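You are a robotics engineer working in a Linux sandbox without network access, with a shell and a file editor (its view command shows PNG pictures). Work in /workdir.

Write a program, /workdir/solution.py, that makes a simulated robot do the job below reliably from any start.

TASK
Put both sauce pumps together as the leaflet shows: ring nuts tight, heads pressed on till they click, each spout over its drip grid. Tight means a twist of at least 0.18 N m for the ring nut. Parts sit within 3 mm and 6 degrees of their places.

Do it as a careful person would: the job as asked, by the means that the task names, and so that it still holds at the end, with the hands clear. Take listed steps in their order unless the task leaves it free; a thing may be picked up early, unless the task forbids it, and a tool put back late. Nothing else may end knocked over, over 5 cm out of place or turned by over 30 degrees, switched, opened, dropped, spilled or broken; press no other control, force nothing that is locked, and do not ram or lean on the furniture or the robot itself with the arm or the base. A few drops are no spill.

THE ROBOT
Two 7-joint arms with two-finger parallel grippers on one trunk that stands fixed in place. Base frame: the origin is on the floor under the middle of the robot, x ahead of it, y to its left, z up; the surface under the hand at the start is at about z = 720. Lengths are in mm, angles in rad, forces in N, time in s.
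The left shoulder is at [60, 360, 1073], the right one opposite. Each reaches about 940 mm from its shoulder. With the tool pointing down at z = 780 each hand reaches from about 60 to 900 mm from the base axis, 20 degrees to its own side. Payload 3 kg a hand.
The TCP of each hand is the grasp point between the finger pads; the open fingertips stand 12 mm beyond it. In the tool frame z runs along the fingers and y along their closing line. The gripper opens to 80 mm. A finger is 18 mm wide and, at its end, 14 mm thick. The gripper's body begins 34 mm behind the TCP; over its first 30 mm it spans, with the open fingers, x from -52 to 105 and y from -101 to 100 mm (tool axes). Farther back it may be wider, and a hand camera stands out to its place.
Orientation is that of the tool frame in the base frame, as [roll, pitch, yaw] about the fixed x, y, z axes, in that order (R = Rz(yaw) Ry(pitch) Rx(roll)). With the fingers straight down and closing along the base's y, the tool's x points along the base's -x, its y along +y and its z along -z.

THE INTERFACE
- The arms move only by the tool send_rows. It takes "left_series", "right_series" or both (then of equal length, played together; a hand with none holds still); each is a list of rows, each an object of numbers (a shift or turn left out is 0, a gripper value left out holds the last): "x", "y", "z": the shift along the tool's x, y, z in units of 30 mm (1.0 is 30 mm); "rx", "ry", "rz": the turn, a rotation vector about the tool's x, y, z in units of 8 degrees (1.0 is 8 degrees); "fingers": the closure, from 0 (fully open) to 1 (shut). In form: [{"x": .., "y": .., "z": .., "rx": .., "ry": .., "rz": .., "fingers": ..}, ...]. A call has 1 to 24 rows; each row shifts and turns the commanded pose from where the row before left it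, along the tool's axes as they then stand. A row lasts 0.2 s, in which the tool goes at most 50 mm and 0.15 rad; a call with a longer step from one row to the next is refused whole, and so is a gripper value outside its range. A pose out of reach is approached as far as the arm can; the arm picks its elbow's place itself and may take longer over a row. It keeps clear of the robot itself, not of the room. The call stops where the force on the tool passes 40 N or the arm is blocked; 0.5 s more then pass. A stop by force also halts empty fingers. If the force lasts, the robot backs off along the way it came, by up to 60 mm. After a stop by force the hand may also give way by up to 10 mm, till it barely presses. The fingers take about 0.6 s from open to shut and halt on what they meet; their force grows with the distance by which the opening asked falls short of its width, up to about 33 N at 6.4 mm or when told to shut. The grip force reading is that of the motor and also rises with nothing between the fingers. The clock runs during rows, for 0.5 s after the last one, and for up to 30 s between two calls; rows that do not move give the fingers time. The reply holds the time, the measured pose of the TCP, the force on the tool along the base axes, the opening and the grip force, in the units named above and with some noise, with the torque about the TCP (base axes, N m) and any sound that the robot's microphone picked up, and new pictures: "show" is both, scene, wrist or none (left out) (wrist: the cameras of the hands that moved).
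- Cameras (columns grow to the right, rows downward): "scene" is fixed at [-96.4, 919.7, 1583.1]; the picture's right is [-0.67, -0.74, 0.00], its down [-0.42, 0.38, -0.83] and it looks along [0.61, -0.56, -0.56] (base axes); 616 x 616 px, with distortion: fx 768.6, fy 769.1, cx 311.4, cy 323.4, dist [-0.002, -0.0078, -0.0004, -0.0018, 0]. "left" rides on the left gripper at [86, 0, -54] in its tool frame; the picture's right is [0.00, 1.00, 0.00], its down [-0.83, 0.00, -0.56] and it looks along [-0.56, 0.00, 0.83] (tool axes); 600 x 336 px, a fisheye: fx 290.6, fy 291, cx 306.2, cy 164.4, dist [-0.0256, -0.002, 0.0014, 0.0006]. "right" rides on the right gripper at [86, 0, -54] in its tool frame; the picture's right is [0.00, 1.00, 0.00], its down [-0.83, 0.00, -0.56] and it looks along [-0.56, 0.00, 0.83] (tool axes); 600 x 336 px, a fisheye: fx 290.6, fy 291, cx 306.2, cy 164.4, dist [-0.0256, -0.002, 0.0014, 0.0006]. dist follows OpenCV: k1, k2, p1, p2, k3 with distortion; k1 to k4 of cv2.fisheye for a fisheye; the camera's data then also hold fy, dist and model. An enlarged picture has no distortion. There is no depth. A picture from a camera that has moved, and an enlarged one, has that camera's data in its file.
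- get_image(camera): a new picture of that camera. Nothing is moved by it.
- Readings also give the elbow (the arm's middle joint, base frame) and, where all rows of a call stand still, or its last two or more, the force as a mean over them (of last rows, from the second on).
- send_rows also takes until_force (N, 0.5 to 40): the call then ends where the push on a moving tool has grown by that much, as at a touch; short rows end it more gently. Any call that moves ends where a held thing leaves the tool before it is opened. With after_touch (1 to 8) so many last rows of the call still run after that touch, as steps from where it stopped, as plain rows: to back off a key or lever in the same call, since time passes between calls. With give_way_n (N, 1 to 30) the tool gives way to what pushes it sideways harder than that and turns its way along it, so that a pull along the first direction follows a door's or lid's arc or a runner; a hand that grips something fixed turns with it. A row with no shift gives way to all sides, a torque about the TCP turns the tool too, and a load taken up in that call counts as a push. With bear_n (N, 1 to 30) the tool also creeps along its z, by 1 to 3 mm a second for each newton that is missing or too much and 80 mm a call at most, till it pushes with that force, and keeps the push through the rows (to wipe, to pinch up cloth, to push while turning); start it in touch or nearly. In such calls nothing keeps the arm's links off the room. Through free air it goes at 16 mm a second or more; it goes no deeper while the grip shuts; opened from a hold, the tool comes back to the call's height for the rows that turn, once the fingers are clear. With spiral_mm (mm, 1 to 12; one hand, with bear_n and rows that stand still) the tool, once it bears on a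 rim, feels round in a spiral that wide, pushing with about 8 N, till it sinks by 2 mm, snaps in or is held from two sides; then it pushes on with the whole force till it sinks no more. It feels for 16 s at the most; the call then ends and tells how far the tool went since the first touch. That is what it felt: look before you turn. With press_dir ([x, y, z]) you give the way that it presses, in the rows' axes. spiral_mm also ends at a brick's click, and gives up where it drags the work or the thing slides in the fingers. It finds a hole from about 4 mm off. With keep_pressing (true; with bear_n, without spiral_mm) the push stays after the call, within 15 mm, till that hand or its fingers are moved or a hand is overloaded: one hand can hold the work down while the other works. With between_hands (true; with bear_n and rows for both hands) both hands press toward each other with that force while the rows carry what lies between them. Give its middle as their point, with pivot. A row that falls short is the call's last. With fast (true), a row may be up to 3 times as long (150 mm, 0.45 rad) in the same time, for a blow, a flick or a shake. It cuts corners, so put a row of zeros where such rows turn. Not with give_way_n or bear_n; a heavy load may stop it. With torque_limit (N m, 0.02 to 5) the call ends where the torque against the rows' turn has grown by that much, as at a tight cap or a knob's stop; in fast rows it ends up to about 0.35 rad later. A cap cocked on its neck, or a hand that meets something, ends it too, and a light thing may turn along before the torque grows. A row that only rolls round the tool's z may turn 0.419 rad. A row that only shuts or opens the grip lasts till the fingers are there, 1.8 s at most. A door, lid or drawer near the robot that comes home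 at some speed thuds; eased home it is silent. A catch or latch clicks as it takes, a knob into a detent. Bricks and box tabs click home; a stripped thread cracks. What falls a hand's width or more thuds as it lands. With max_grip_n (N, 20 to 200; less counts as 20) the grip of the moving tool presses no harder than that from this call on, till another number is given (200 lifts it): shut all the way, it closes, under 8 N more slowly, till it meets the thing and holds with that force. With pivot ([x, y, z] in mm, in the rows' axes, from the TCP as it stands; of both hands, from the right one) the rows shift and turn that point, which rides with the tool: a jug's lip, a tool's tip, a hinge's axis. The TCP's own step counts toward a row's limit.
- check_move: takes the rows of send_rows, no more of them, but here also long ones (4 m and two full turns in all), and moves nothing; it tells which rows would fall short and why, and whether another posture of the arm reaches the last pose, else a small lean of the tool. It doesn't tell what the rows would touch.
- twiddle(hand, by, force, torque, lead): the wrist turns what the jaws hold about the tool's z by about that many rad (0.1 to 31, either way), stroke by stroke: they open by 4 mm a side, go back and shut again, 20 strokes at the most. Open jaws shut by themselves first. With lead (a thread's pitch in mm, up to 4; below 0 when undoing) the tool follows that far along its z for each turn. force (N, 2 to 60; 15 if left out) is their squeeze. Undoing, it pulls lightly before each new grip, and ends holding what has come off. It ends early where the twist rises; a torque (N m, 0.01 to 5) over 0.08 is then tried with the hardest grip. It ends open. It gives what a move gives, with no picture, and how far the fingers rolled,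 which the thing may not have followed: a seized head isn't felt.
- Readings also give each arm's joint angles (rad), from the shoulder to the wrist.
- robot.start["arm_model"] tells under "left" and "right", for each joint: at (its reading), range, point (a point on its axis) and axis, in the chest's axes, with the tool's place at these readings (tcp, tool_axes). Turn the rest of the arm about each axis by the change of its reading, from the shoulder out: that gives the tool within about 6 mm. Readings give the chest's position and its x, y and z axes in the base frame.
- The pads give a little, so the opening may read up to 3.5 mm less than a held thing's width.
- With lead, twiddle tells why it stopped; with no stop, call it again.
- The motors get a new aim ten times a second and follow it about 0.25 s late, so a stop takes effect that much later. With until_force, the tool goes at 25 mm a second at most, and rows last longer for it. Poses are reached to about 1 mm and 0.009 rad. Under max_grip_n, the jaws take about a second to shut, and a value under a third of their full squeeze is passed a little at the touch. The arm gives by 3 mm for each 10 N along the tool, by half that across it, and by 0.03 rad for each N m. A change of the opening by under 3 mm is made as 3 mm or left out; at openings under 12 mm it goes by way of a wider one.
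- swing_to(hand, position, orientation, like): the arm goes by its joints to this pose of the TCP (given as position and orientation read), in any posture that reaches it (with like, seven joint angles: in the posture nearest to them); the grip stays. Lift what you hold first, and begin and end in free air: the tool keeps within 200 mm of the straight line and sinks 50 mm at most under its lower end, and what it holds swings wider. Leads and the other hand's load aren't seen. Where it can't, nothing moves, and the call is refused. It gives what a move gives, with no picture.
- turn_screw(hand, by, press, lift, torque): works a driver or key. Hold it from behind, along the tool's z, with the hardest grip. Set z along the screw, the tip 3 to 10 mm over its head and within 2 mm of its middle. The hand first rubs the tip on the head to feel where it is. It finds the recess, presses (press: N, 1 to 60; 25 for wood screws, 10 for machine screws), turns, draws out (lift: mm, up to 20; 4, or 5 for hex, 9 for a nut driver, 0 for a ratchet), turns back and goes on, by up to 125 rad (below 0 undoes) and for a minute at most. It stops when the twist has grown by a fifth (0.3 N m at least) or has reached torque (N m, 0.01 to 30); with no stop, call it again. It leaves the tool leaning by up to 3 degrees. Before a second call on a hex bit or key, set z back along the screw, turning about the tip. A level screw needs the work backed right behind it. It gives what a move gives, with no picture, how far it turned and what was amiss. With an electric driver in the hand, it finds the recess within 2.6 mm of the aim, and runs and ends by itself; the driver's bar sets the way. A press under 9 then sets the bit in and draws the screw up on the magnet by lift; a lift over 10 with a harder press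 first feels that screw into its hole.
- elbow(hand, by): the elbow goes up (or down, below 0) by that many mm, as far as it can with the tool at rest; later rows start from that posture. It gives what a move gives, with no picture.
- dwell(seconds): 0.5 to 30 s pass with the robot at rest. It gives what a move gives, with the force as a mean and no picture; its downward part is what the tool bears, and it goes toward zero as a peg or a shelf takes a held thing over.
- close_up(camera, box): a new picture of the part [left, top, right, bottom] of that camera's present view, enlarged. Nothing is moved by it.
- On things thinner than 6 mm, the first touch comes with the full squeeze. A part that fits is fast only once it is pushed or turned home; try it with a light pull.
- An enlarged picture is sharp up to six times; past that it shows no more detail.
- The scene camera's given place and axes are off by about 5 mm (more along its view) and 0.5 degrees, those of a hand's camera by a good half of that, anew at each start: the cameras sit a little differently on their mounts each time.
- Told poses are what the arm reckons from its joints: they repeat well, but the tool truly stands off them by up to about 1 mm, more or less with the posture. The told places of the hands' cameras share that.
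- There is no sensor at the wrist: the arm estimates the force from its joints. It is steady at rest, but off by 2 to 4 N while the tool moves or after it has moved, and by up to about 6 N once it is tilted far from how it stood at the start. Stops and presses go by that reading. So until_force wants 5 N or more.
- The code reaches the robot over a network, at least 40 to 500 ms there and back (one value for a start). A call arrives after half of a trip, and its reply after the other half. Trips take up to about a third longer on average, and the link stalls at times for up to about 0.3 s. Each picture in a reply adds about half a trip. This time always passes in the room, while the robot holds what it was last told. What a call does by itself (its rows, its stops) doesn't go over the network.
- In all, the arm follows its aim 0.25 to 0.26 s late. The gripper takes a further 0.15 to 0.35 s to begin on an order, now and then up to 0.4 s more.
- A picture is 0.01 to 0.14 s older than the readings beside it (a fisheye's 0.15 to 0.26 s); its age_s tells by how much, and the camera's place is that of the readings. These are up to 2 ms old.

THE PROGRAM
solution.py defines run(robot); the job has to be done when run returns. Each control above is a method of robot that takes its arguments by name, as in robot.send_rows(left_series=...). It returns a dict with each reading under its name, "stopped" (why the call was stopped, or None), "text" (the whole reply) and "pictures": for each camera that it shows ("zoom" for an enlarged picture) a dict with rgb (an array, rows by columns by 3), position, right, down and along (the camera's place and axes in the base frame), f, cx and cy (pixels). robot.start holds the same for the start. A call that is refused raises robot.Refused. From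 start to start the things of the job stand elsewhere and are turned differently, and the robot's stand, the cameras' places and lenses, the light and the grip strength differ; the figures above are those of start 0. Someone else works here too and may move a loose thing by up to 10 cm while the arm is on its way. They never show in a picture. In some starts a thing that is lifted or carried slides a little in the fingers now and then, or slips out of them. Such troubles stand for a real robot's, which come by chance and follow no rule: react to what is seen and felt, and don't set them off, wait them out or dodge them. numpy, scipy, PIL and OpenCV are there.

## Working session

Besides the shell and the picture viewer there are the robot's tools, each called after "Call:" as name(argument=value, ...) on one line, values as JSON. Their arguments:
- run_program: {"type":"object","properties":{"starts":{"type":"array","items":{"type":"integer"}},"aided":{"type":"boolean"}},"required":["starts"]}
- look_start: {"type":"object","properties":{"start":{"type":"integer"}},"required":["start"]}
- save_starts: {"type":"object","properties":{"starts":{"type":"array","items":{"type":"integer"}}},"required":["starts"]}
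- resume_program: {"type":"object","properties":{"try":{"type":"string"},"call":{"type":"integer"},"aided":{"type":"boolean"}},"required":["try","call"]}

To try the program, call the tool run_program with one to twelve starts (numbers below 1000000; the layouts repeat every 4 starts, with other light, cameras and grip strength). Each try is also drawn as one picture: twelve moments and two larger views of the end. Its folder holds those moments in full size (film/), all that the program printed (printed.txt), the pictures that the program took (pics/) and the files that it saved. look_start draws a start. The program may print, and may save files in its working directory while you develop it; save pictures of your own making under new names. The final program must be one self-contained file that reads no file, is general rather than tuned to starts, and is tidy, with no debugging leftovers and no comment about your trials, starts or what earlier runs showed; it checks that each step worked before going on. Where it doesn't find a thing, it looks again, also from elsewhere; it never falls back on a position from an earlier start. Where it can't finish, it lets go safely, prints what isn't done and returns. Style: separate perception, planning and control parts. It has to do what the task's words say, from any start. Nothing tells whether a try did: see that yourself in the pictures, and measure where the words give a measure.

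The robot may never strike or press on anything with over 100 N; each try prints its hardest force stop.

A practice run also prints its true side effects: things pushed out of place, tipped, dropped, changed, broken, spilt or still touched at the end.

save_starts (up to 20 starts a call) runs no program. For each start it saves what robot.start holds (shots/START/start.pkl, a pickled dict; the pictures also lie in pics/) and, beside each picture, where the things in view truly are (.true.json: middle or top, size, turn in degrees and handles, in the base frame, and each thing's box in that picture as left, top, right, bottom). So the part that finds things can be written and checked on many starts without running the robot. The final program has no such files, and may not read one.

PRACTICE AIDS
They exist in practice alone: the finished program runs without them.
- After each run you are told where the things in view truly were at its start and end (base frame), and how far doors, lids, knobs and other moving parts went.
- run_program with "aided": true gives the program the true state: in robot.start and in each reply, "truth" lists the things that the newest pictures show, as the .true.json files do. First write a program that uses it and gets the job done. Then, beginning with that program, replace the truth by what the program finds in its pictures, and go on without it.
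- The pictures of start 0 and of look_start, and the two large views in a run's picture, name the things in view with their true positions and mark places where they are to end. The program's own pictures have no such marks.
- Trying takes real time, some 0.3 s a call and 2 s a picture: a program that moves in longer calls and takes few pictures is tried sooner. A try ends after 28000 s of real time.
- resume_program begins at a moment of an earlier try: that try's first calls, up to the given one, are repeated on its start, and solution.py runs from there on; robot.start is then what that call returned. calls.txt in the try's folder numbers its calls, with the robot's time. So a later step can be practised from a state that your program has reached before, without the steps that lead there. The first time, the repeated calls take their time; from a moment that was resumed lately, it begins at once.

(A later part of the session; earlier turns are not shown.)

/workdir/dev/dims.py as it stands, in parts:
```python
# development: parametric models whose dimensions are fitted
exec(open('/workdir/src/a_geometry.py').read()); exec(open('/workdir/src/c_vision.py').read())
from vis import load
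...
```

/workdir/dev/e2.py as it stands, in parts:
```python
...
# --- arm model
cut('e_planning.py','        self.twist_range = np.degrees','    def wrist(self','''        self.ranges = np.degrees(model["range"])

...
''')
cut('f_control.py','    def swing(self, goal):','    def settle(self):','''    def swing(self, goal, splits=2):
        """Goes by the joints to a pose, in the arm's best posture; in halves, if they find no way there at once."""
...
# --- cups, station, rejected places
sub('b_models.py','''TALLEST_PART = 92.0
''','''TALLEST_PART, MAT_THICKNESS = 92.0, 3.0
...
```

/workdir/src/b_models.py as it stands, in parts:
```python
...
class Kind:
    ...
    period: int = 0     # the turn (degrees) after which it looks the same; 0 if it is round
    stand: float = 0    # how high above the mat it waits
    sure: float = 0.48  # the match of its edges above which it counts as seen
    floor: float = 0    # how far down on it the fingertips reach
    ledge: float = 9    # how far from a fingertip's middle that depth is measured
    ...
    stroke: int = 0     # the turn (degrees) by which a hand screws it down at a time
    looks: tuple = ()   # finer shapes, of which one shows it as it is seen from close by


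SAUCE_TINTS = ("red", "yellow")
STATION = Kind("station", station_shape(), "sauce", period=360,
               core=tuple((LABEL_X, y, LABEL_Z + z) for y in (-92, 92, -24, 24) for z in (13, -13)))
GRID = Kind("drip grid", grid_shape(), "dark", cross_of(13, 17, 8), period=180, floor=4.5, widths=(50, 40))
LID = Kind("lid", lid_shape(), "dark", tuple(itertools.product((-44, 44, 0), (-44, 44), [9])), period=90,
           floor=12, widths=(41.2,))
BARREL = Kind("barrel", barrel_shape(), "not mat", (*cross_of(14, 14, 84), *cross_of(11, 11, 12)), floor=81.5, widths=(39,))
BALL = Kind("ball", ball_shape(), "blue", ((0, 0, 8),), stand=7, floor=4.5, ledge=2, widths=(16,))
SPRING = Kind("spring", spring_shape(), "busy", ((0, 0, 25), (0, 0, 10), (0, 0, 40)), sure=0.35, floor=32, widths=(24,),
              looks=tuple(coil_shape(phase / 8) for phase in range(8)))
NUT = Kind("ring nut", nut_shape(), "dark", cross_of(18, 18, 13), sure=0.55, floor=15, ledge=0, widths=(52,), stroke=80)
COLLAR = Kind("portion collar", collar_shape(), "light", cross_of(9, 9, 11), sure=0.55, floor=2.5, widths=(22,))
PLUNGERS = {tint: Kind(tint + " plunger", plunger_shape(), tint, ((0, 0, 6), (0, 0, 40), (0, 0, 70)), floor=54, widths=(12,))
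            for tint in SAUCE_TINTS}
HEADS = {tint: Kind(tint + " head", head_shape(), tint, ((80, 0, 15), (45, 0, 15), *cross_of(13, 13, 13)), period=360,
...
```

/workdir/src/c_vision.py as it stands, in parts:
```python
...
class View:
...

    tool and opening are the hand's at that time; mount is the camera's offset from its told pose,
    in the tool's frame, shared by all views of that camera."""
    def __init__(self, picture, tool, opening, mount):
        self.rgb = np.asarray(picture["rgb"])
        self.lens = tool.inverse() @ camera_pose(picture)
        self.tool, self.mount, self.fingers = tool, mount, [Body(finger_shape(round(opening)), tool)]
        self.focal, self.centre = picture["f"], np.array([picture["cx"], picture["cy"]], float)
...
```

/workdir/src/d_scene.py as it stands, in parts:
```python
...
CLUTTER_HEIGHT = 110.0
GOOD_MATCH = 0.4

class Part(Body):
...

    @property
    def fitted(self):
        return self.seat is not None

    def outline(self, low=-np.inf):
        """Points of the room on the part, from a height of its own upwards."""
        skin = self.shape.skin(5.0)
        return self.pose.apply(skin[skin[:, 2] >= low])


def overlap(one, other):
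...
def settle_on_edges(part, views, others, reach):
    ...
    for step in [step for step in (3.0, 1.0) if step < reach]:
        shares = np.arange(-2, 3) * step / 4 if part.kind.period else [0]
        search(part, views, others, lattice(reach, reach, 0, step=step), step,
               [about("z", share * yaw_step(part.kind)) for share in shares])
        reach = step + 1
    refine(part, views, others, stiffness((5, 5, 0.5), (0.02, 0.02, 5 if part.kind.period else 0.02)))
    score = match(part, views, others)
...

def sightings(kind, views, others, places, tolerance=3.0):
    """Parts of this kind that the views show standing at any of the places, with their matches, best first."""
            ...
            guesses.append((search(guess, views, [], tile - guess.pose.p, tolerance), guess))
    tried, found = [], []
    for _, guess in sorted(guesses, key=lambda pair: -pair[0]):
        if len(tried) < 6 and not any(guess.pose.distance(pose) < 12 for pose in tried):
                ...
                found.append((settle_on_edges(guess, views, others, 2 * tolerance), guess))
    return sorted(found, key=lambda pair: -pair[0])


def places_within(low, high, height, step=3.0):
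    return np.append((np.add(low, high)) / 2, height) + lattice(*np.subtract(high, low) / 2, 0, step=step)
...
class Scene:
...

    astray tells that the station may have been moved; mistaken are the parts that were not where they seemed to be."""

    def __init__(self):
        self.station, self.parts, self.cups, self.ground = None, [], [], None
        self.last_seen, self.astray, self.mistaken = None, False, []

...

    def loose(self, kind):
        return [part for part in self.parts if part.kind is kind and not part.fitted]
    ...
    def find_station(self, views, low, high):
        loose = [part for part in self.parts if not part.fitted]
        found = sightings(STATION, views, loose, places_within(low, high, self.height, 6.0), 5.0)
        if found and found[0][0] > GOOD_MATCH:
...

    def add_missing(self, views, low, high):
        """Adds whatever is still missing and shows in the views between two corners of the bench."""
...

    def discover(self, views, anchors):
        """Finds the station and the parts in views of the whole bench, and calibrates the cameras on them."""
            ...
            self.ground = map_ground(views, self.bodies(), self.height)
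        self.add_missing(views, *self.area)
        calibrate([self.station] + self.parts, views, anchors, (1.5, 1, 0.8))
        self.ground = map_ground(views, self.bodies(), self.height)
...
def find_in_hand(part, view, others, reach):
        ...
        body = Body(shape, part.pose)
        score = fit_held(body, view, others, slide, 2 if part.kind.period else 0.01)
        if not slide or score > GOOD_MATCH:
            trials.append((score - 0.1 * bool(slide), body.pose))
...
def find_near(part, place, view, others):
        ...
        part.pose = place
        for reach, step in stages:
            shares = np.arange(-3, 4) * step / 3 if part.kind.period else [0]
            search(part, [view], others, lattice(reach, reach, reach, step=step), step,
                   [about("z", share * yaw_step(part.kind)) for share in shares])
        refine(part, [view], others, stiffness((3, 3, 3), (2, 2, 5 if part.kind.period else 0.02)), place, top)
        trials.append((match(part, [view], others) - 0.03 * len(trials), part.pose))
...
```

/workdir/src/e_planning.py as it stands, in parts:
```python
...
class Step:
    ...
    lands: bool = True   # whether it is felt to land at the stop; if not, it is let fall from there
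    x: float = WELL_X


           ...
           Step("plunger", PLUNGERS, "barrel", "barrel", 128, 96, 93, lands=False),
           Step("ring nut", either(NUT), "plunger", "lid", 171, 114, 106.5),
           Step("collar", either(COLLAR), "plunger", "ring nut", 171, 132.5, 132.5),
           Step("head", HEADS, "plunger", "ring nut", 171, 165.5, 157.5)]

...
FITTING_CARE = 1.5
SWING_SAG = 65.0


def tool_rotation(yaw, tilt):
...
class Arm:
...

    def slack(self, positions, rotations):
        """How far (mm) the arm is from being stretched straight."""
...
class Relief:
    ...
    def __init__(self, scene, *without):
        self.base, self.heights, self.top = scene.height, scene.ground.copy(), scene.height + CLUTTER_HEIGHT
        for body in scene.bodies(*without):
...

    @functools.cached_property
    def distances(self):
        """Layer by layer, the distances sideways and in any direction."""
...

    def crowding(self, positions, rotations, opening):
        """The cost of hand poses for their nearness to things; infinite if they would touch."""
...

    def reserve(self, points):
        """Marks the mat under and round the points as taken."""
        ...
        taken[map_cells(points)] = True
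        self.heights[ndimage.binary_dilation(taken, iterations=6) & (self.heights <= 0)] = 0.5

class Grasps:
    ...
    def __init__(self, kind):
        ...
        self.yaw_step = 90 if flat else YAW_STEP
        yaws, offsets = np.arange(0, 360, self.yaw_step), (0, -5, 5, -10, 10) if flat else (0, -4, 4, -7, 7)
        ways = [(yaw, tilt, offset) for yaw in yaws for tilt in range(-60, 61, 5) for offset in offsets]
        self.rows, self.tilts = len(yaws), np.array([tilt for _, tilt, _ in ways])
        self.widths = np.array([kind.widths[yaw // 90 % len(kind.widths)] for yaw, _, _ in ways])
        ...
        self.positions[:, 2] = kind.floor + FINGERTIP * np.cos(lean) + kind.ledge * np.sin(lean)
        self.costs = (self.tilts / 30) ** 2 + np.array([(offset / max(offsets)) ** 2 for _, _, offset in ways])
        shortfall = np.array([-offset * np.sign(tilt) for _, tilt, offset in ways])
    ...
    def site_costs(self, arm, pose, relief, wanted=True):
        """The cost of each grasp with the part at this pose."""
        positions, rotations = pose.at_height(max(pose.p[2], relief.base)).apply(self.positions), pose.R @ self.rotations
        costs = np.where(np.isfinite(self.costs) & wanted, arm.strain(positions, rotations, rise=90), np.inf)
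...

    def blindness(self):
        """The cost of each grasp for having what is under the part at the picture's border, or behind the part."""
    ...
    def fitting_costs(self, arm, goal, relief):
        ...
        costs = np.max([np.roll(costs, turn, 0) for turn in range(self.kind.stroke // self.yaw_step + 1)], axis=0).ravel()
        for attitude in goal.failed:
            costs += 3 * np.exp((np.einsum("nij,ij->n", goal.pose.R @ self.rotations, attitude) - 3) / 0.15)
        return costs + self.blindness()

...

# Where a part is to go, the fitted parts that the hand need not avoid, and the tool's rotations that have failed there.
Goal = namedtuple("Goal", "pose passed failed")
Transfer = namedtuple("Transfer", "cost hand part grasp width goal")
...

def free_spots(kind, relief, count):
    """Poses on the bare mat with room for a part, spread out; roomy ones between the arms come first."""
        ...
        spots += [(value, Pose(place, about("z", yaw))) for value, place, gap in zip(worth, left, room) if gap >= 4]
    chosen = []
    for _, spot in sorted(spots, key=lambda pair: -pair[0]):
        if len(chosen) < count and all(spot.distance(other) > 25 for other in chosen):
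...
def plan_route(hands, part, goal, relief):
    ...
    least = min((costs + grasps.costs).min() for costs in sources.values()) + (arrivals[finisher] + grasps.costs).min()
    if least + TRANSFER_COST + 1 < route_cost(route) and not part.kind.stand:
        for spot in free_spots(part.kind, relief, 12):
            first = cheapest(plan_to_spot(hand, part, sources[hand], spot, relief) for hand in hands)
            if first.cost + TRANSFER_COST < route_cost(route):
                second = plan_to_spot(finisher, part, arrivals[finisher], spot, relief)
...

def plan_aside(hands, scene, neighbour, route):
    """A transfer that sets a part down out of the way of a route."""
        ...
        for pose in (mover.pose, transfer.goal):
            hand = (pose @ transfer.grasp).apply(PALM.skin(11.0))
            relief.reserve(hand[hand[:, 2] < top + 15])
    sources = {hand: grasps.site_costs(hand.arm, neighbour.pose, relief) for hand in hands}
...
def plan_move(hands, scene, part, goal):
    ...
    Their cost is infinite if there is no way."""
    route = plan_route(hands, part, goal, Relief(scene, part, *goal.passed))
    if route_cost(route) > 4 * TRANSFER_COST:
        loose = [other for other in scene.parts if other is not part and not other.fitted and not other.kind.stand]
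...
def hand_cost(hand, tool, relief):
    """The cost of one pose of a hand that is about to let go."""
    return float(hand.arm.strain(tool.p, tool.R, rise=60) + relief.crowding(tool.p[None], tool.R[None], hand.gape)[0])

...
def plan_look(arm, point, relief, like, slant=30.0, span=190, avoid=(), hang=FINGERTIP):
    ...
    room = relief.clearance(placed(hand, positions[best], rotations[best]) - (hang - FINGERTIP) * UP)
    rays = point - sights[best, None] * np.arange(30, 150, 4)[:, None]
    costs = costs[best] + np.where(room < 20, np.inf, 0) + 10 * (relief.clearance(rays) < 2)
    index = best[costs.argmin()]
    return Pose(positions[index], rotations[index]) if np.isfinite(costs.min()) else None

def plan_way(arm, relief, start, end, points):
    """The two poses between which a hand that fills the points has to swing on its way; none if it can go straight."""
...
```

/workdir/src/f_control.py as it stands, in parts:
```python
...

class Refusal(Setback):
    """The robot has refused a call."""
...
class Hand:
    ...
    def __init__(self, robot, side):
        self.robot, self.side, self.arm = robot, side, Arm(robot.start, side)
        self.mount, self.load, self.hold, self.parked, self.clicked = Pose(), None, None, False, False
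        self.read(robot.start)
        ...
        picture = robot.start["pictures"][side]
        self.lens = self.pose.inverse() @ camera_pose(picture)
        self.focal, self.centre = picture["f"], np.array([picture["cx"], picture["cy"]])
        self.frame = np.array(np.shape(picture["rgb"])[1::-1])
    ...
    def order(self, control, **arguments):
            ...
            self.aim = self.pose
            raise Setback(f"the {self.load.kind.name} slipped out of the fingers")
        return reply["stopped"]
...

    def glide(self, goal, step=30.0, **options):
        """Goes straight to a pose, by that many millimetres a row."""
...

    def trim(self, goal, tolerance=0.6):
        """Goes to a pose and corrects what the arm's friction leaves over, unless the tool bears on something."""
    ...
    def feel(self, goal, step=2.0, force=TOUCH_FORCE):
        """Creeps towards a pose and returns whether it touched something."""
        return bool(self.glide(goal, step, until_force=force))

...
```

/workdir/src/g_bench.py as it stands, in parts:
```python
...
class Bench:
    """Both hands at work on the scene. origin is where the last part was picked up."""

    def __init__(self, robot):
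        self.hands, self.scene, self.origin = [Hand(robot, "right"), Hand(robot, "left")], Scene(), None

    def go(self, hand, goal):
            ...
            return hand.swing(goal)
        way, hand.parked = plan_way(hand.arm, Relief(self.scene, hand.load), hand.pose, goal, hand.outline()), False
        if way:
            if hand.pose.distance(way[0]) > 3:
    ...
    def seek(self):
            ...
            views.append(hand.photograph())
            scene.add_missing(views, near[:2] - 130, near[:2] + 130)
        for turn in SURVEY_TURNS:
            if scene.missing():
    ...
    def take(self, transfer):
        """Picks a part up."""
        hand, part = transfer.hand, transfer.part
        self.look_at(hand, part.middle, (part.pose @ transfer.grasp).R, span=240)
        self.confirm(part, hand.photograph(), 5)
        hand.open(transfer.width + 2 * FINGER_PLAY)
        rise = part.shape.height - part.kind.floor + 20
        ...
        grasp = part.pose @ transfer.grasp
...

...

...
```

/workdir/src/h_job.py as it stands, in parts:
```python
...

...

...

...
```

```bash
cd /workdir/dev; cat ed.py; cp -r ../src ../src_v2; cat > e3.py <<'E'
from ed import *
# ---- models
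sub('b_models','''    stand: float = 0    # how high above the mat it waits
''','''    stand: float = 0    # how high above the mat it waits
    lying: float = 0    # its lean (degrees) when it has toppled, if it can; at a right angle, either end may be its top
''')
sub('b_models','''    looks: tuple = ()   # finer shapes, of which one shows it as it is seen from close by
''','''    looks: tuple = ()   # finer shapes, of which one shows it as it is seen from close by

    @functools.cached_property
    def stances(self):
        """Its poses over a point of the ground: as it waits, and as it may end up after a fall."""
        turn = about("y", self.lying)
        fallen = Pose([-(turn @ self.shape.middle)[0], 0, -(self.shape.skin() @ turn[2]).min()], turn)
        return [Pose(self.stand * UP)] + [Pose()] * bool(self.stand) + [fallen] * bool(self.lying)
''')
sub('b_models','''*cross_of(11, 11, 12)), floor=81.5, widths=(39,))''','''*cross_of(11, 11, 12)), lying=87.5,
              floor=81.5, widths=(39,))''')
sub('b_models','''(0, 0, 40)), sure=0.35, floor=32, widths=(24,),
              looks''','''(0, 0, 40)), lying=90, sure=0.35,
              floor=32, widths=(24,), looks''')
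sub('b_models','''cross_of(9, 9, 11), sure=0.55''','''cross_of(9, 9, 11), lying=90, sure=0.55''')
sub('b_models','''(0, 0, 70)), floor=54, widths=(12,))
            for tint''','''(0, 0, 70)), lying=95.7,
                       floor=54, widths=(12,)) for tint''')
# ---- vision
sub('c_vision','''        self.lens = tool.inverse() @ camera_pose(picture)
''','''        self.lens = Pose(LENS, tool.R.T @ camera_pose(picture).R)
''')
sub('c_vision','''camera's offset from its told pose,''','''camera's offset from its usual place,''')
# ---- scene
sub('d_scene','''    def outline(self, low''','''    @property
    def upright(self):
        return self.pose.lean < 45

    @property
    def period(self):
        """The turn about the upright (degrees) after which it looks the same; 0 if any will do."""
        return self.kind.period if self.upright else 360

    def outline(self, low''')
sub('d_scene','''        shares = np.arange(-2, 3) * step / 4 if part.kind.period else [0]
        search(part, views, others, lattice(reach, reach, 0, step=step), step,
               [about("z", share * yaw_step(part.kind)) for share in shares])
        reach = step + 1
    refine(part, views, others, stiffness((5, 5, 0.5), (0.02, 0.02, 5 if part.kind.period else 0.02)))''',
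'''        shares = np.arange(-2, 3) * step / 4 if part.period else [0]
        search(part, views, others, lattice(reach, reach, 0, step=step), step,
               [about("z", share * yaw_step(part.kind)) for share in shares], part.middle)
        reach = step + 1
    refine(part, views, others, stiffness((5, 5, 0.5), (0.02, 0.02, 5 if part.period else 0.02)), pivot=part.middle)''')
cut('d_scene','def sightings(','    tried, found = [], []','''def sightings(kind, stance, views, others, places, tolerance=3.0):
    """Parts of this kind that the views show in that stance at any of the places, with their matches."""
    period, guesses = Part(kind, stance).period, []
    yaws = np.arange(0, period, 1.5 * yaw_step(kind)) if period else [0]
    if round(stance.lean) == 90:
        yaws = yaws[np.abs(yaws - 180) <= 90]
    for other in others:
        places = places[other.shape.distance(other.pose.local(places + 5 * UP)) > 3]
    for pose in (Pose(R=about("z", yaw)) @ stance for yaw in yaws):
        left = places
        for point in pose.apply(kind.core):
            left = left[tint_share(views, kind.tint, left + point) > 0.3]
        tiles = np.unique(left // 60, axis=0, return_inverse=True)[1].ravel()
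        for tile in (left[tiles == index] for index in np.unique(tiles)):
            guess = Part(kind, pose.shifted(tile.mean(0)))
            guesses.append((search(guess, views, [], tile - tile.mean(0), tolerance), guess))
''')
sub('d_scene','''    return sorted(found, key=lambda pair: -pair[0])


def places_within''','''    return found


def best_first(found):
    return sorted(found, key=lambda pair: -pair[0])


def places_within''')
sub('d_scene','in sorted(guesses, key=lambda pair: -pair[0]):','in best_first(guesses):')
sub('d_scene','''    astray tells that the station may have been moved; mistaken are the parts that were not where they seemed to be."""''',
'''    astray tells that the station may have been moved; mistaken are the parts that were not where they seemed to be;
    mishaps are the tool's poses at which something has gone wrong."""''')
sub('d_scene','''self.astray, self.mistaken = None, False, []''','''self.astray, self.mistaken, self.mishaps = None, False, [], []''')
sub('d_scene','''    def loose(self, kind):''','''    def heights(self, bodies, ground):
        """A map of how high above the mat the bodies stand on that ground."""
        heights = ground.copy()
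        for body in bodies:
            points = body.pose.apply(body.shape.skin(1.4))
            np.maximum.at(heights, map_cells(points), points[:, 2] - self.height)
        return heights

    def loose(self, kind):''')
sub('d_scene','''        found = sightings(STATION, views, loose, places_within(low, high, self.height, 6.0), 5.0)''',
'''        found = best_first(sightings(STATION, Pose(), views, loose, places_within(low, high, self.height, 6.0), 5.0))''')
cut('d_scene','    def add_missing(','    def discover(','''    def add_missing(self, views, low, high, fallen=True):
        """Adds whatever is still missing and shows in the views between two corners of the bench.

        Parts that may have fallen are also sought on their sides and on the station."""
        if self.astray:
            self.find_station(views, low, high)
        places = places_within(low, high, self.height)
        if fallen:
            ledges = self.heights([self.station] + [part for part in self.parts if part.fitted], np.zeros(MAP_SIZE))
            places[:, 2] += ledges[map_cells(places)]
            places = places[places[:, 2] < self.height + STATION_TOP + 8]
        for _ in range(0 if self.astray else 2):
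            for kind, count in self.missing():
                stances = kind.stances if fallen else kind.stances[:1]
                found = [pair for stance in stances for pair in sightings(kind, stance, views, self.bodies(), places)]
                for score, part in best_first(found):
                    note("sighting", part, views[-1], self.bodies(), part.pose, score) if fallen and score > 0.3 else 0  #dev
                    if count and score > kind.sure and self.plausible(part):
                        self.parts.append(part)
                        self.cups += [Body(BALL_CUP, part.pose)] * (abs(part.pose.p[2] - self.height - BALL.stand) < 0.5)
                        count -= 1

''')
sub('d_scene','''        self.add_missing(views, *self.area)
        calibrate''','''        self.add_missing(views, *self.area, fallen=False)
        calibrate''')
sub('d_scene','''fit_held(body, view, others, slide, 2 if part.kind.period else 0.01)
        if not slide or score > GOOD_MATCH:''','''fit_held(body, view, others, slide, 2 if part.kind.period else 0.01)
        if not slide or score > FIRM_MATCH:''')
sub('d_scene','GOOD_MATCH = 0.4','GOOD_MATCH, FIRM_MATCH = 0.4, 0.52')
sub('d_scene','''        for reach, step in stages:
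            shares = np.arange(-3, 4) * step / 3 if part.kind.period else [0]''','''        for reach, step in stages:
            shares = np.arange(-3, 4) * step / 3 if part.period else [0]''')
sub('d_scene','''(2, 2, 5 if part.kind.period else 0.02)), place, top)''','''(2, 2, 5 if part.period else 0.02)), place, top)''')
# ---- planning
sub('e_planning','SWING_SAG = 65.0','SWING_SAG = 65.0\nCARRY_GAP, CARRY_HEIGHT = 20.0, 30.0\nWRIST_RADIUS = 55.0')
sub('e_planning','''    def slack(self, positions''','''    def underside(self, positions, rotations):
        """For each of many poses, points under the wrist and the end of the forearm."""
        wrist = self.wrist(positions, rotations)[0]
        across = unit(np.cross(rotations[..., 2], wrist))
        points = [wrist + side * across - back * unit(wrist) for side in range(-90, 91, 30) for back in (-30, 10, 50, 110)]
        return self.shoulder + np.stack(points, -2) - WRIST_RADIUS * UP

    def slack(self, positions''')
cut('e_planning','''        self.base, self.heights, self.top =''','''    @functools.cached_property
    def distances''','''        self.base, self.heights = scene.height, scene.heights(scene.bodies(*without), scene.ground)
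        self.top = self.base + self.heights[self.heights > scene.ground].max(initial=CLUTTER_HEIGHT)
        self.mishaps = scene.mishaps

''')
cut('e_planning','    def crowding(','    def reserve(','''    def crowding(self, arm, positions, rotations, opening):
        """The cost of hand poses for their nearness to things; infinite if they would touch."""
        fingers = self.clearance(placed(finger_shape(round(opening)).skin(6.0), positions, rotations), sideways=True)
        palm = self.clearance(placed(PALM.skin(11.0), positions, rotations))
        wrist = self.clearance(arm.underside(positions, rotations))
        cost = sum((wanted / np.maximum(gap, 0.1)) ** 2 for gap, wanted in ((fingers, 5), (palm, 10), (wrist, 25)))
        return np.where((fingers >= 2) & (palm >= 4) & (wrist >= 15), cost, np.inf)

    def hiding(self, point, eyes):
        """For each eye, how much (0 to 1) the things round a point stand in the way of seeing it."""
        rays = point + unit(eyes - point)[:, None] * np.arange(24, 130, 4)[:, None]
        return np.clip(1 - self.clearance(rays) / 15, 0, 1)

''')
sub('e_planning','''        yaws, offsets = np.arange(0, 360, self.yaw_step), (0, -5, 5, -10, 10) if flat else (0, -4, 4, -7, 7)
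        ways = [(yaw, tilt, offset) for yaw in yaws for tilt in range(-60, 61, 5) for offset in offsets]
''','''        yaws, tilts = np.arange(0, 360, self.yaw_step), [*range(-60, 61, 5)] + [-90, -75, 75, 90] * bool(kind.lying)
        ways = list(itertools.product(yaws, tilts, (0, -5, 5, -10, 10) if flat else (0, -4, 4, -7, 7, -10, 10)))
''')
sub('e_planning','''(offset / max(offsets)) ** 2''','''(offset / (10 if flat else 7)) ** 2''')
cut('e_planning','''        positions, rotations = pose.at_height(max(pose.p[2], relief.base))''','''    def blindness''','''        pose = pose.at_height(max(pose.p[2], relief.base))
        positions, rotations = pose.apply(self.positions), pose.R @ self.rotations
        allowed = np.isfinite(self.costs) & wanted & (rotations[:, 2, 2] < -0.45)
        costs = np.where(allowed, arm.strain(positions, rotations, rise=90), np.inf)
        for width in self.kind.widths:
            which = np.flatnonzero(np.isfinite(costs) & (self.widths == width))
            costs[which] += relief.crowding(arm, positions[which], rotations[which], width + 2 * FINGER_PLAY)
            costs[which] += 4 * relief.hiding(Part(self.kind, pose).crown, positions[which] + rotations[which] @ LENS)
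        for mishap in relief.mishaps:
            near = np.linalg.norm(positions - mishap.p, axis=1) < 40
            costs += 4 * near * np.exp((np.einsum("nij,ij->n", rotations, mishap.R) - 3) / 0.15)
        return costs

''')
sub('d_scene','''    def outline(self, low''','''    @property
    def crown(self):
        """The point over its middle that is level with its top."""
        return np.append(self.middle[:2], self.outline()[:, 2].max())

    def outline(self, low''')
sub('e_planning','''        for attitude in goal.failed:
            costs += 3 * np.exp((np.einsum("nij,ij->n", goal.pose.R @ self.rotations, attitude) - 3) / 0.15)
''','')
sub('e_planning','''# Where a part is to go, the fitted parts that the hand need not avoid, and the tool's rotations that have failed there.
Goal = namedtuple("Goal", "pose passed failed")''','''# A goal is where a part is to go, with the fitted parts that the hand need not avoid there.
Goal = namedtuple("Goal", "pose passed")''')
cut('e_planning','def free_spots(','    chosen = []','''def free_spots(kind, relief, count, stance=Pose()):
    """Poses on the bare mat with room for a part in that stance, spread out; roomy ones between the arms come first."""
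    skin, spots = stance.apply(kind.shape.skin(5.0)), []
    borne = ndimage.distance_transform_edt(relief.heights == 0) * MAP_CELL > 8 + 0.12 * kind.shape.extent
    flat = ndimage.distance_transform_edt(relief.heights <= 0) * MAP_CELL > 3
    places = map_points(relief.base).reshape(*MAP_SIZE, 3)[::2, ::2][borne[::2, ::2]]
    for yaw in (150, 180, 210) if stance.lean else range(0, kind.period, 15) if kind.period else [0]:
        turned = skin @ about("z", yaw).T
        foot = turned[skin[:, 2] < 0.5][::3]
        left = places[flat[map_cells(places[:, None] + foot)].all(1)]
        room = relief.clearance(left[:, None] + turned[::4] + 2 * UP, sideways=True)
        worth = np.minimum(room, 45) - 0.05 * np.linalg.norm(left[:, :2] - BETWEEN_ARMS, axis=1)
        pose = Pose(R=about("z", yaw)) @ stance
        spots += [(value, pose.shifted(place)) for value, place, gap in zip(worth, left, room) if gap >= 4]
''')
sub('e_planning','WRIST_RADIUS = 55.0','WRIST_RADIUS = 55.0\nBETWEEN_ARMS = (640, 0)')
sub('e_planning','in sorted(spots, key=lambda pair: -pair[0]):','in best_first(spots):')
sub('e_planning',''' < route_cost(route) and not part.kind.stand:''',''' < route_cost(route):''')
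sub('e_planning','''def plan_aside(''','''def plan_turn_round(hands, part, goal, relief):
    """Routes that begin by laying a toppled part down with its top towards the robot."""
    sources = {hand: Grasps.of(part.kind).site_costs(hand.arm, part.pose, relief) for hand in hands}
    for spot in free_spots(part.kind, relief, 4, part.kind.stances[-1]):
        first = cheapest(plan_to_spot(hand, part, sources[hand], spot, relief) for hand in hands)
        if np.isfinite(first.cost):
            yield [first] + plan_route(hands, Part(part.kind, spot), goal, relief)


def plan_aside(''')
sub('e_planning','''    route = plan_route(hands, part, goal, Relief(scene, part, *goal.passed))
    if route_cost(route) > 4 * TRANSFER_COST:''','''    relief = Relief(scene, part, *goal.passed)
    route = plan_route(hands, part, goal, relief)
    if route_cost(route) > 8 * TRANSFER_COST and not part.upright:
        route = min([route, *plan_turn_round(hands, part, goal, relief)], key=route_cost)
    if route_cost(route) > 4 * TRANSFER_COST:''')
sub('e_planning','''relief.crowding(tool.p[None], tool.R[None], hand.gape)[0])''','''relief.crowding(hand.arm, tool.p[None], tool.R[None], hand.gape)[0])''')
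sub('e_planning','''    rays = point - sights[best, None] * np.arange(30, 150, 4)[:, None]
    costs = costs[best] + np.where(room < 20, np.inf, 0) + 10 * (relief.clearance(rays) < 2)
''','''    room = np.minimum(room, relief.clearance(arm.underside(positions[best], rotations[best])))
    surface = np.append(point[:2], max(point[2], relief.base + relief.heights[map_cells(point)]))
    costs = costs[best] + np.where(room < 20, np.inf, 0) + 12 * relief.hiding(surface, surface - sights[best])
''')
sub('e_planning','''def plan_way(''','''def sweep(start, end, turn, bow):
    """Poses from start to end that turn by so many degrees about the upright and bow sideways by so many millimetres."""
    unturned, side = end.turned(about("z", -turn), end.p), np.cross(UP, unit((end.p - start.p) * [1, 1, 0]))
    count = math.ceil(max((start.distance(end) + abs(bow)) / 24, (abs(turn) + start.angle(unturned)) / 6, 1))
    poses = [(share, start.towards(unturned, share)) for share in np.linspace(0, 1, count + 1)]
    return [pose.turned(about("z", share * turn), pose.p).shifted(4 * share * (1 - share) * bow * side) for share, pose in poses]


def plan_carry(arm, relief, start, end, points):
    """The poses by which a loaded hand that fills the points keeps low over the mat on its way; none if it cannot."""
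    tops = ndimage.maximum_filter(relief.heights, int(2 * CARRY_GAP / MAP_CELL) + 1)
    least, ways = relief.base + np.maximum(tops + CARRY_GAP, CARRY_HEIGHT), [(np.inf, [])]
    turn = wrap(end.yaw - start.yaw)
    for turn, bow in itertools.product((turn, turn - math.copysign(360, turn)), (0, -60, 60, -120, 120)):
        poses = sweep(start, end, turn, bow)
        positions, rotations = np.array([pose.p for pose in poses]), np.array([pose.R for pose in poses])
        cloud = np.hstack([placed(points, positions, rotations), arm.underside(positions, rotations)])
        heights = positions[:, 2] + (least[map_cells(cloud)] - cloud[..., 2]).max(1)
        heights[[0, -1]] = np.maximum(heights[[0, -1]], [start.p[2], end.p[2]])
        apart = np.abs(np.subtract.outer(*[np.arange(len(poses))] * 2))
        positions[:, 2] = (heights - 25 * np.maximum(apart - 1, 0)).max(1)
        jumps = np.abs(np.diff(arm.wrist(positions, rotations)[1])).max() > 30
        if np.isfinite(arm.strain(positions, rotations)).all() and not jumps:
            cost = positions[:, 2].mean() + 2 * len(poses) + 100 * (relief.heights[map_cells(positions)] < 0).mean()
            ways.append((cost, [Pose(*pose) for pose in zip(positions, rotations)] + [end]))
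    return min(ways, key=lambda way: way[0])[1]


def plan_way(''')
# ---- control
sub('f_control','''class Refusal(Setback):''','''class Slip(Setback):
    """The load has left the fingers."""


class Refusal(Setback):''')
sub('f_control','''raise Setback(f"the {self.load.kind.name} slipped''','''raise Slip(f"the {self.load.kind.name} slipped''')
sub('f_control','''self.mount, self.load, self.hold, self.parked, self.clicked = Pose(), None, None, False, False''','''self.load, self.hold, self.parked, self.clicked = None, None, False, False''')
sub('f_control','''        self.lens = self.pose.inverse() @ camera_pose(picture)
''','''        told = self.pose.inverse() @ camera_pose(picture)
        self.lens, self.mount = Pose(LENS, told.R), Pose(told.p - LENS)
''')
cut('f_control','    def glide(','    def trim(','''    def glide(self, goals, step=30.0, **options):
        """Goes straight from pose to pose, by up to that many millimetres a row."""
        poses = []
        for start, end in zip([self.aim] + goals, goals):
            count = math.ceil(max(start.distance(end) / step, start.angle(end) / 6.5, 1))
            poses += [start.towards(end, (row + 1) / count) for row in range(count)]
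        return self.follow(poses, **options)

    def move(self, *goals):
        """Goes straight from pose to pose through free air."""
        if self.glide(list(goals), 36):
            raise Setback(f"the {self.side} hand met something on its way")

''')
sub('f_control','self.glide(goal, step, until_force=force)','self.glide([goal], step, until_force=force)')
sub('h_job','hand.glide(hand.pose.raised(-10), 0.5)','hand.glide([hand.pose.raised(-10)], 0.5)')
# ---- bench
sub('g_bench','''origin is where the last part was picked up."""''','''origin is where the last part was picked up, target the tool's pose
    for the work in hand."""''')
sub('g_bench','''        self.hands, self.scene, self.origin = [Hand(robot, "right"), Hand(robot, "left")], Scene(), None
''','''        self.hands, self.scene = [Hand(robot, "right"), Hand(robot, "left")], Scene()
        self.origin = self.target = None
''')
sub('g_bench','''        way, hand.parked = plan_way(hand.arm, Relief(self.scene, hand.load), hand.pose, goal, hand.outline()), False
''','''        trip, hand.parked = (hand.arm, Relief(self.scene, hand.load), hand.pose, goal, hand.outline()), False
        way = plan_carry(*trip) if hand.load else []
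        note("carry", len(way), np.array([hand.load and (pose @ hand.hold).p[2] - self.scene.height for pose in way[::3]]).round()) if hand.load else 0  #dev
        if way:
            return hand.move(*way)
        way = plan_way(*trip)
''')
sub('g_bench','''            scene.add_missing(views, near[:2] - 130, near[:2] + 130)
''','''            if len(views) > 1:
                scene.add_missing(views, near[:2] - 130, near[:2] + 130)
''')
cut('g_bench','''        hand, part = transfer.hand, transfer.part
''','''        hand.carry(part)
        hand.hold, self.origin''','''        hand, part = transfer.hand, transfer.part
        self.target = part.pose @ transfer.grasp
        self.look_at(hand, part.middle, self.target.R, span=240)
        self.confirm(part, hand.photograph(), 5)
        hand.open(transfer.width + 2 * FINGER_PLAY)
        rise = depth_of_grasp(part, part.pose @ transfer.grasp) + 20
        self.travel(hand, (part.pose @ transfer.grasp).raised(rise))
        self.confirm(part, hand.photograph(part.outline()), 3)
        grasp = part.pose @ transfer.grasp
        hand.trim(grasp.raised(rise - 10), 1.0)
        try:
            if hand.feel(grasp, 4.0):
                raise Setback(f"the fingers met something beside the {part.kind.name}")
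            hand.trim(grasp, 0.8)
            hand.shut(transfer.width)
        except Setback:
            self.scene.forget(part)
            raise
''')
sub('g_bench','''hand.pose.raised(part.shape.height - part.kind.floor + 25)''','''hand.pose.raised(max(depth_of_grasp(part, hand.pose), 10) + 25)''')
sub('g_bench','''        part = hand.load
        self.travel(hand, hand.holding(spot.raised(25)))''','''        part, self.target = hand.load, hand.holding(spot)
        self.travel(hand, hand.holding(spot.raised(25)))''')
sub('e_planning','''# A goal is where''','''def depth_of_grasp(part, tool):
    """How far below a part's top the fingertips are."""
    return part.crown[2] - tool.apply(finger_shape(round(part.kind.widths[0])).skin(10.0))[:, 2].min()


# A goal is where''')
# ---- job
cut('h_job','''        self.guide, self.failed, self.fast''','''    def place(self''','''        self.guide, self.fast, self.turned = pump.parts[step.guide], False, 0
        self.hand = self.part = self.transfer = self.spin = self.landing = None

    def carry_out(self):
        if self.step.name in self.pump.parts:
            self.take_hold_again()
        elif not self.bring():
            return self.check()
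        self.fasten()
        self.bench.let_go(self.hand, self.part)
        self.check()

    def bring(self):
        """Brings the part to its stop, and returns whether it is still held; it may have fallen the last of the way."""
        self.fetch()
        try:
            self.line_up()
            self.insert()
        except Slip:
            if np.linalg.norm((self.part.pose.p - self.place(0, self.guide).p)[:2]) > 15:
                raise
            self.hand.open(self.hand.gape)
            self.part.pose = self.place(self.step.stop, self.guide)
        held, self.hand.load, self.landing = self.hand.load is not None, None, self.part.pose @ self.transfer.grasp
        self.part.pose, self.part.seat = self.place(self.step.rest, self.guide), self.pump.seat(self.step, self.step.rest)
        self.pump.parts[self.step.name] = self.part
        return held

''')
sub('h_job','self.guide), passed, self.failed)','self.guide), passed)')
sub('h_job','''        self.failed, self.fast, self.turned = self.failed + [(self.transfer.goal @ self.transfer.grasp).R], False, 0''',
'''        self.bench.target, self.fast, self.turned = self.transfer.goal @ self.transfer.grasp, not self.step.fastened, 0''')
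sub('h_job','''        short = hand.pose.p[2] - self.over(step.stop).p[2]
''','''        if not touched and hand.pose.p[2] > self.over(step.stop + 1).p[2]:
            touched = hand.feel(self.over(step.stop), 1.0)
        short = hand.pose.p[2] - self.over(step.stop).p[2]
''')
sub('h_job','''        return short < 3.5 if step.lands else short < 1 or not touched''','''        return short < (3.5 if step.lands else 1.5)''')
sub('h_job','''        self.landing, self.hand.load = self.part.pose @ self.transfer.grasp, None
        self.part.pose, self.part.seat = self.place(self.step.rest, self.guide), self.pump.seat(self.step, self.step.rest)
        self.pump.parts[self.step.name] = self.part

    def take_hold''','''
    def take_hold''')
sub('h_job','''            if signs >= 4:
                return''','''            self.fast = signs >= 4
            if self.fast:
                return''')
sub('h_job','''        return score > GOOD_MATCH, score > GOOD_MATCH and sits_at(part, place, view)''','''        return score > GOOD_MATCH, score > FIRM_MATCH and sits_at(part, place, view)''')
sub('h_job','''            if right:
                return''','''            if right and self.fast:
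                return''')
sub('h_job','''        if not found or part.kind not in (NUT, *HEADS.values()):''','''        if not found or not self.step.fastened:''')
sub('h_job','''        for attempt in range(ATTEMPTS):''','''        self.bench.scene.mishaps = []
        for attempt in range(ATTEMPTS):''')
sub('h_job','''                print(f"{fitting.step.name} of the''','''                if self.bench.target and not isinstance(setback, Slip):
                    self.bench.scene.mishaps.append(self.bench.target)
                print(f"{fitting.step.name} of the''')
sub('e_planning','''    x: float = WELL_X
''','''    fastened: bool = False
    x: float = WELL_X
''')
sub('e_planning','171, 114, 106.5)','171, 114, 106.5, fastened=True)')
sub('e_planning','171, 165.5, 157.5)','171, 165.5, 157.5, fastened=True)')
E
python3 e3.py; cat t7.py
```

```text
def sub(f,a,b):
    f='/workdir/src/'+f; s=open(f).read(); assert s.count(a)==1,(f,s.count(a),a); open(f,'w').write(s.replace(a,b))
def cut(f,start,end,new):
    f='/workdir/src/'+f; s=open(f).read(); i=s.index(start); j=s.index(end,i) if end else len(s); open(f,'w').write(s[:i]+new+s[j:])
from env import *
class H:
    def __init__(s,st,side): s.arm=Arm(st,side); s.side=side
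for L in [int(a) for a in sys.argv[1:]]:
    sc=layout(L); st=pickle.load(open(f'/workdir/shots/{L}/start.pkl','rb')); hands=[H(st,'right'),H(st,'left')]
    pumps=[Pump(sc.station,1,'red'),Pump(sc.station,-1,'yellow')]
    for step in LEAFLET:
        for pump in pumps:
            kind=step.kinds[pump.tint]; guide=pump.parts[step.guide]; goal=pump.pose(step,step.stop,guide)
            for n in range(4):
                t=time.time()
                route=min([plan_move(hands,sc,p,Goal(goal,[guide] if step.guide=='plunger' else [],[])) for p in sc.loose(kind)],key=route_cost)
                T=route[0]; fin=len(route)==1
                a,b=T.part.pose@T.grasp,T.goal@T.grasp
                tilt=np.degrees(np.arcsin(-T.grasp.R[2,0]))
                if not(fin and T.cost<2 and n==0) or kind is NUT: print(L,T.part.kind.name[-6:],T.hand.side[0],'c%.1f/%.1f'%(T.cost,route_cost(route)),'tilt %.0f off %.0f'%(tilt,np.linalg.norm(T.grasp.p[:2])),'yaw %.0f %.0f'%(wrap(a.yaw+180),wrap(b.yaw+180)),'slack %.0f %.0f'%tuple(T.hand.arm.slack(q.p,q.R) for q in (a,b)),'' if fin else 'SPOT %s'%T.goal.p[:2].round(),'%.1fs'%(time.time()-t))
                T.part.pose=T.goal
                if fin: break
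            p=T.part; p.pose=pump.pose(step,step.rest,guide); p.seat=pump.seat(step,step.rest); pump.parts[step.name]=pTraceback (most recent call last):
  File "/workdir/dev/e3.py", line 3, in <module>
    sub('b_models','''    stand: float = 0    # how high above the mat it waits
    ~~~^^^^^^^^^^^^^^^^^^^^^^^^^^^^^^^^^^^^^^^^^^^^^^^^^^^^^^^^^^^^^^^^^^^^^^^^
    ''','''    stand: float = 0    # how high above the mat it waits
    ^^^^^^^^^^^^^^^^^^^^^^^^^^^^^^^^^^^^^^^^^^^^^^^^^^^^^^^^^^^^^^^^
        lying: float = 0    # its lean (degrees) when it has toppled, if it can; at a right angle, either end may be its top
        ^^^^^^^^^^^^^^^^^^^^^^^^^^^^^^^^^^^^^^^^^^^^^^^^^^^^^^^^^^^^^^^^^^^^^^^^^^^^^^^^^^^^^^^^^^^^^^^^^^^^^^^^^^^^^^^^^^^^
    ''')
    ^^^^
  File "/workdir/dev/ed.py", line 2, in sub
    f='/workdir/src/'+f; s=open(f).read(); assert s.count(a)==1,(f,s.count(a),a); open(f,'w').write(s.replace(a,b))
                           ~~~~^^^
FileNotFoundError: [Errno 2] No such file or directory: '/workdir/src/b_models'
```

```bash
cd /workdir/dev; sed -i "s|f='/workdir/src/'+f;|f='/workdir/src/'+f.removesuffix('.py')+'.py';|" ed.py; python3 e3.py && sed -i "s/else \[\],\[\]))/else []))/" t7.py && python3 t7.py 0 1 2 3
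```

```text
0 p grid l c5.1/5.1 tilt 25 off 10 yaw 1 3 slack 298 208  0.8s
0 p grid l c5.2/5.2 tilt 30 off 5 yaw -71 3 slack 205 173  0.3s
0 barrel r c1.0/15.5 tilt 15 off 0 yaw 10 40 slack 38 156 SPOT [612.  64.] 10.5s
0 lid r c10.4/10.4 tilt 35 off 7 yaw 45 53 slack 11 17  0.5s
0 ng nut l c1.7/1.7 tilt 10 off 0 yaw -20 -7 slack 169 100  1.4s
0 ng nut l c3.0/3.0 tilt -0 off 0 yaw -50 -17 slack 32 33  0.7s
0 collar l c3.4/3.4 tilt 25 off 0 yaw 30 -17 slack 55 142  1.5s
0 collar l c3.4/3.4 tilt -15 off 0 yaw -90 -127 slack 38 49  0.6s
1 p grid l c4.5/4.5 tilt 25 off 10 yaw 3 -4 slack 231 186  0.5s
1 p grid l c5.6/5.6 tilt 25 off 10 yaw -11 -4 slack 274 168  0.2s
1 lid l c2.2/2.2 tilt 20 off 0 yaw -57 26 slack 36 89  1.7s
1 lid r c6.6/11.8 tilt 30 off 4 yaw 48 15 slack 19 16 SPOT [612. 284.] 1.3s
1 lid l c1.2/1.2 tilt 10 off 0 yaw -5 6 slack 264 53  0.6s
1 barrel r c1.2/6.1 tilt 20 off 0 yaw 10 40 slack 39 177 SPOT [592.  76.] 3.9s
1 barrel l c0.9/0.9 tilt 5 off 0 yaw -30 -4 slack 219 55  1.9s
1 barrel l c8.9/13.9 tilt 50 off 7 yaw 20 30 slack 11 253 SPOT [592.  76.] 1.7s
1 barrel l c1.0/1.0 tilt 10 off 0 yaw -30 -34 slack 234 55  0.7s
1 spring r c0.7/5.6 tilt 5 off 0 yaw 10 40 slack 56 148 SPOT [600.  32.] 3.4s
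1 spring l c1.0/1.0 tilt 10 off 0 yaw -30 -14 slack 197 57  0.7s
1 ng nut l c1.8/1.8 tilt 10 off 0 yaw -20 -4 slack 139 72  1.2s
1 ng nut l c3.2/3.2 tilt 5 off 0 yaw -50 6 slack 39 39  0.6s
1 d head l c2.6/2.6 tilt -10 off 0 yaw -28 -144 slack 80 62  0.4s
2 p grid l c4.5/4.5 tilt 30 off 5 yaw 1 -14 slack 232 147  0.5s
2 p grid l c5.4/5.4 tilt 25 off 10 yaw -1 -14 slack 315 148  0.4s
2 lid l c4.3/4.3 tilt 20 off 0 yaw 26 16 slack 17 50  4.1s
2 barrel r c2.1/21.1 tilt 30 off 0 yaw 10 40 slack 31 53 SPOT [672. 208.] 4.2s
2 lid r c9.6/15.1 tilt -45 off 7 yaw -154 -60 slack 14 74 SPOT [632.  64.] 1.2s
2 lid l c1.5/1.5 tilt 15 off 0 yaw 0 -14 slack 188 45  0.6s
2 barrel l c2.5/2.5 tilt 20 off 4 yaw 20 -4 slack 29 63  0.4s
2 spring r c0.8/6.1 tilt 5 off 0 yaw 60 30 slack 70 126 SPOT [624.  36.] 3.9s
2 spring l c1.3/1.3 tilt 15 off 0 yaw -30 -14 slack 192 44  1.1s
2 spring l c5.6/5.6 tilt 35 off 7 yaw -30 -14 slack 14 102  0.5s
2 ng nut l c4.3/4.3 tilt 10 off 0 yaw -10 26 slack 183 23  1.1s
2 ng nut l c4.0/4.0 tilt 10 off 0 yaw -30 16 slack 53 27  0.6s
2 collar l c2.6/2.6 tilt 25 off 0 yaw 30 6 slack 29 69  0.4s
2 d head l c3.3/3.3 tilt -20 off 0 yaw -20 -154 slack 53 49  0.3s
3 p grid l c4.6/4.6 tilt 25 off 10 yaw 26 -6 slack 266 158  0.6s
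3 p grid l c4.9/4.9 tilt 25 off 10 yaw -83 -6 slack 210 143  0.3s
3 lid l c5.7/5.7 tilt 20 off 0 yaw 41 -46 slack 17 56  4.6s
3 barrel r c1.3/22.4 tilt 20 off 0 yaw 20 20 slack 38 138 SPOT [ 740. -100.] 4.9s
3 barrel r c0.5/21.7 tilt -0 off 0 yaw 20 20 slack 77 184 SPOT [ 652. -172.] 5.0s
3 lid r c20.3/25.7 tilt 35 off 7 yaw 18 45 slack 6 200 SPOT [600.  44.] 7.8s
3 lid l c1.5/1.5 tilt 15 off 0 yaw -15 -36 slack 209 41  0.6s
3 barrel l c2.6/2.6 tilt 20 off 4 yaw 20 -6 slack 23 62  0.3s
3 spring l c5.1/5.1 tilt 40 off 4 yaw -30 -6 slack 16 116  4.2s
3 spring r c0.7/5.9 tilt 5 off 0 yaw 20 30 slack 48 147 SPOT [612.  16.] 3.7s
3 spring l c1.2/1.2 tilt 15 off 0 yaw -30 -16 slack 192 46  0.6s
3 ng nut l c3.8/3.8 tilt 5 off 4 yaw -20 24 slack 82 26  1.1s
3 ng nut l c4.3/4.3 tilt 10 off 0 yaw -10 24 slack 116 22  0.4s
3 d head l c2.0/2.0 tilt 15 off 0 yaw 43 -46 slack 114 48  0.5s
3 w head l c2.1/2.1 tilt 20 off 0 yaw -79 14 slack 179 52  0.4s
```

```bash
cd /workdir/dev; cat > e4.py <<'E'
from ed import *
sub('e_planning','''            hand = (pose @ transfer.grasp).apply(PALM.skin(11.0))
            relief.reserve(hand[hand[:, 2] < top + 15])''','''            tool = pose @ transfer.grasp
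            limb = np.vstack([tool.apply(PALM.skin(11.0)), transfer.hand.arm.underside(tool.p, tool.R) - 30 * UP])
            relief.reserve(limb[limb[:, 2] < top + 15])''')
sub('e_planning','ndimage.binary_dilation(taken, iterations=6)','ndimage.binary_dilation(taken, iterations=12)')
E
python3 e4.py; cat > t24.py <<'E'
from env import *
class H:
    def __init__(s,st,side): s.arm=Arm(st,side); s.side=side
L=2; sc=layout(L); st=pickle.load(open(f'/workdir/shots/{L}/start.pkl','rb')); hands=[H(st,'right'),H(st,'left')]
b=max(sc.loose(BARREL),key=lambda p:-p.pose.p[1]); b.pose=Pose([707,-152,722.8])
p=np.array([877.5,-38.3,778.6]); R=tool_rotation(-164,-45); r=Relief(sc); print('wrist gap',r.clearance(hands[0].arm.underside(p,R)), hands[0].arm.underside(p,R)[:,2].min())
sc=layout(L); keep=sc.parts
for kind in (LID,BARREL):
  sc.parts=[]; r=Relief(sc)
  print(kind.name)
  for y in (-200,-100,0,100,300,400,500,600):
    row=[]
    for x in range(860,1020,20):
        c=min((Grasps.of(kind).site_costs(h.arm,Pose([x,y,722.8]),r)+Grasps.of(kind).costs).min() for h in hands); row.append('%5.0f'%c)
    print('%5d'%y,*row)
E
python3 t24.py
```

```text
wrist gap 4.0 787.3925928036263
lid
 -200     1     2     3     6   inf   inf   inf   inf
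 -100     2     3     8   inf   inf   inf   inf   inf
    0    16   inf   inf   inf   inf   inf   inf   inf
  100   inf   inf   inf   inf   inf   inf   inf   inf
  300   inf   inf   inf   inf   inf   inf   inf   inf
  400     1     2     3     5    21   inf   inf   inf
  500     1     1     2     6   inf   inf   inf   inf
  600     6   inf   inf   inf   inf   inf   inf   inf
barrel
 -200     1     1     2     2     4    28   inf   inf
 -100     1     2     3     5   inf   inf   inf   inf
    0     3     5    26   inf   inf   inf   inf   inf
  100   inf     8   inf     7   inf   inf   inf   inf
  300     1     3   inf   inf     7    13   inf   inf
  400     1     1     1     2     3     6   inf   inf
  500     1     1     1     2     4    15   inf   inf
  600     3     5     8    11   inf   inf   inf   inf
```

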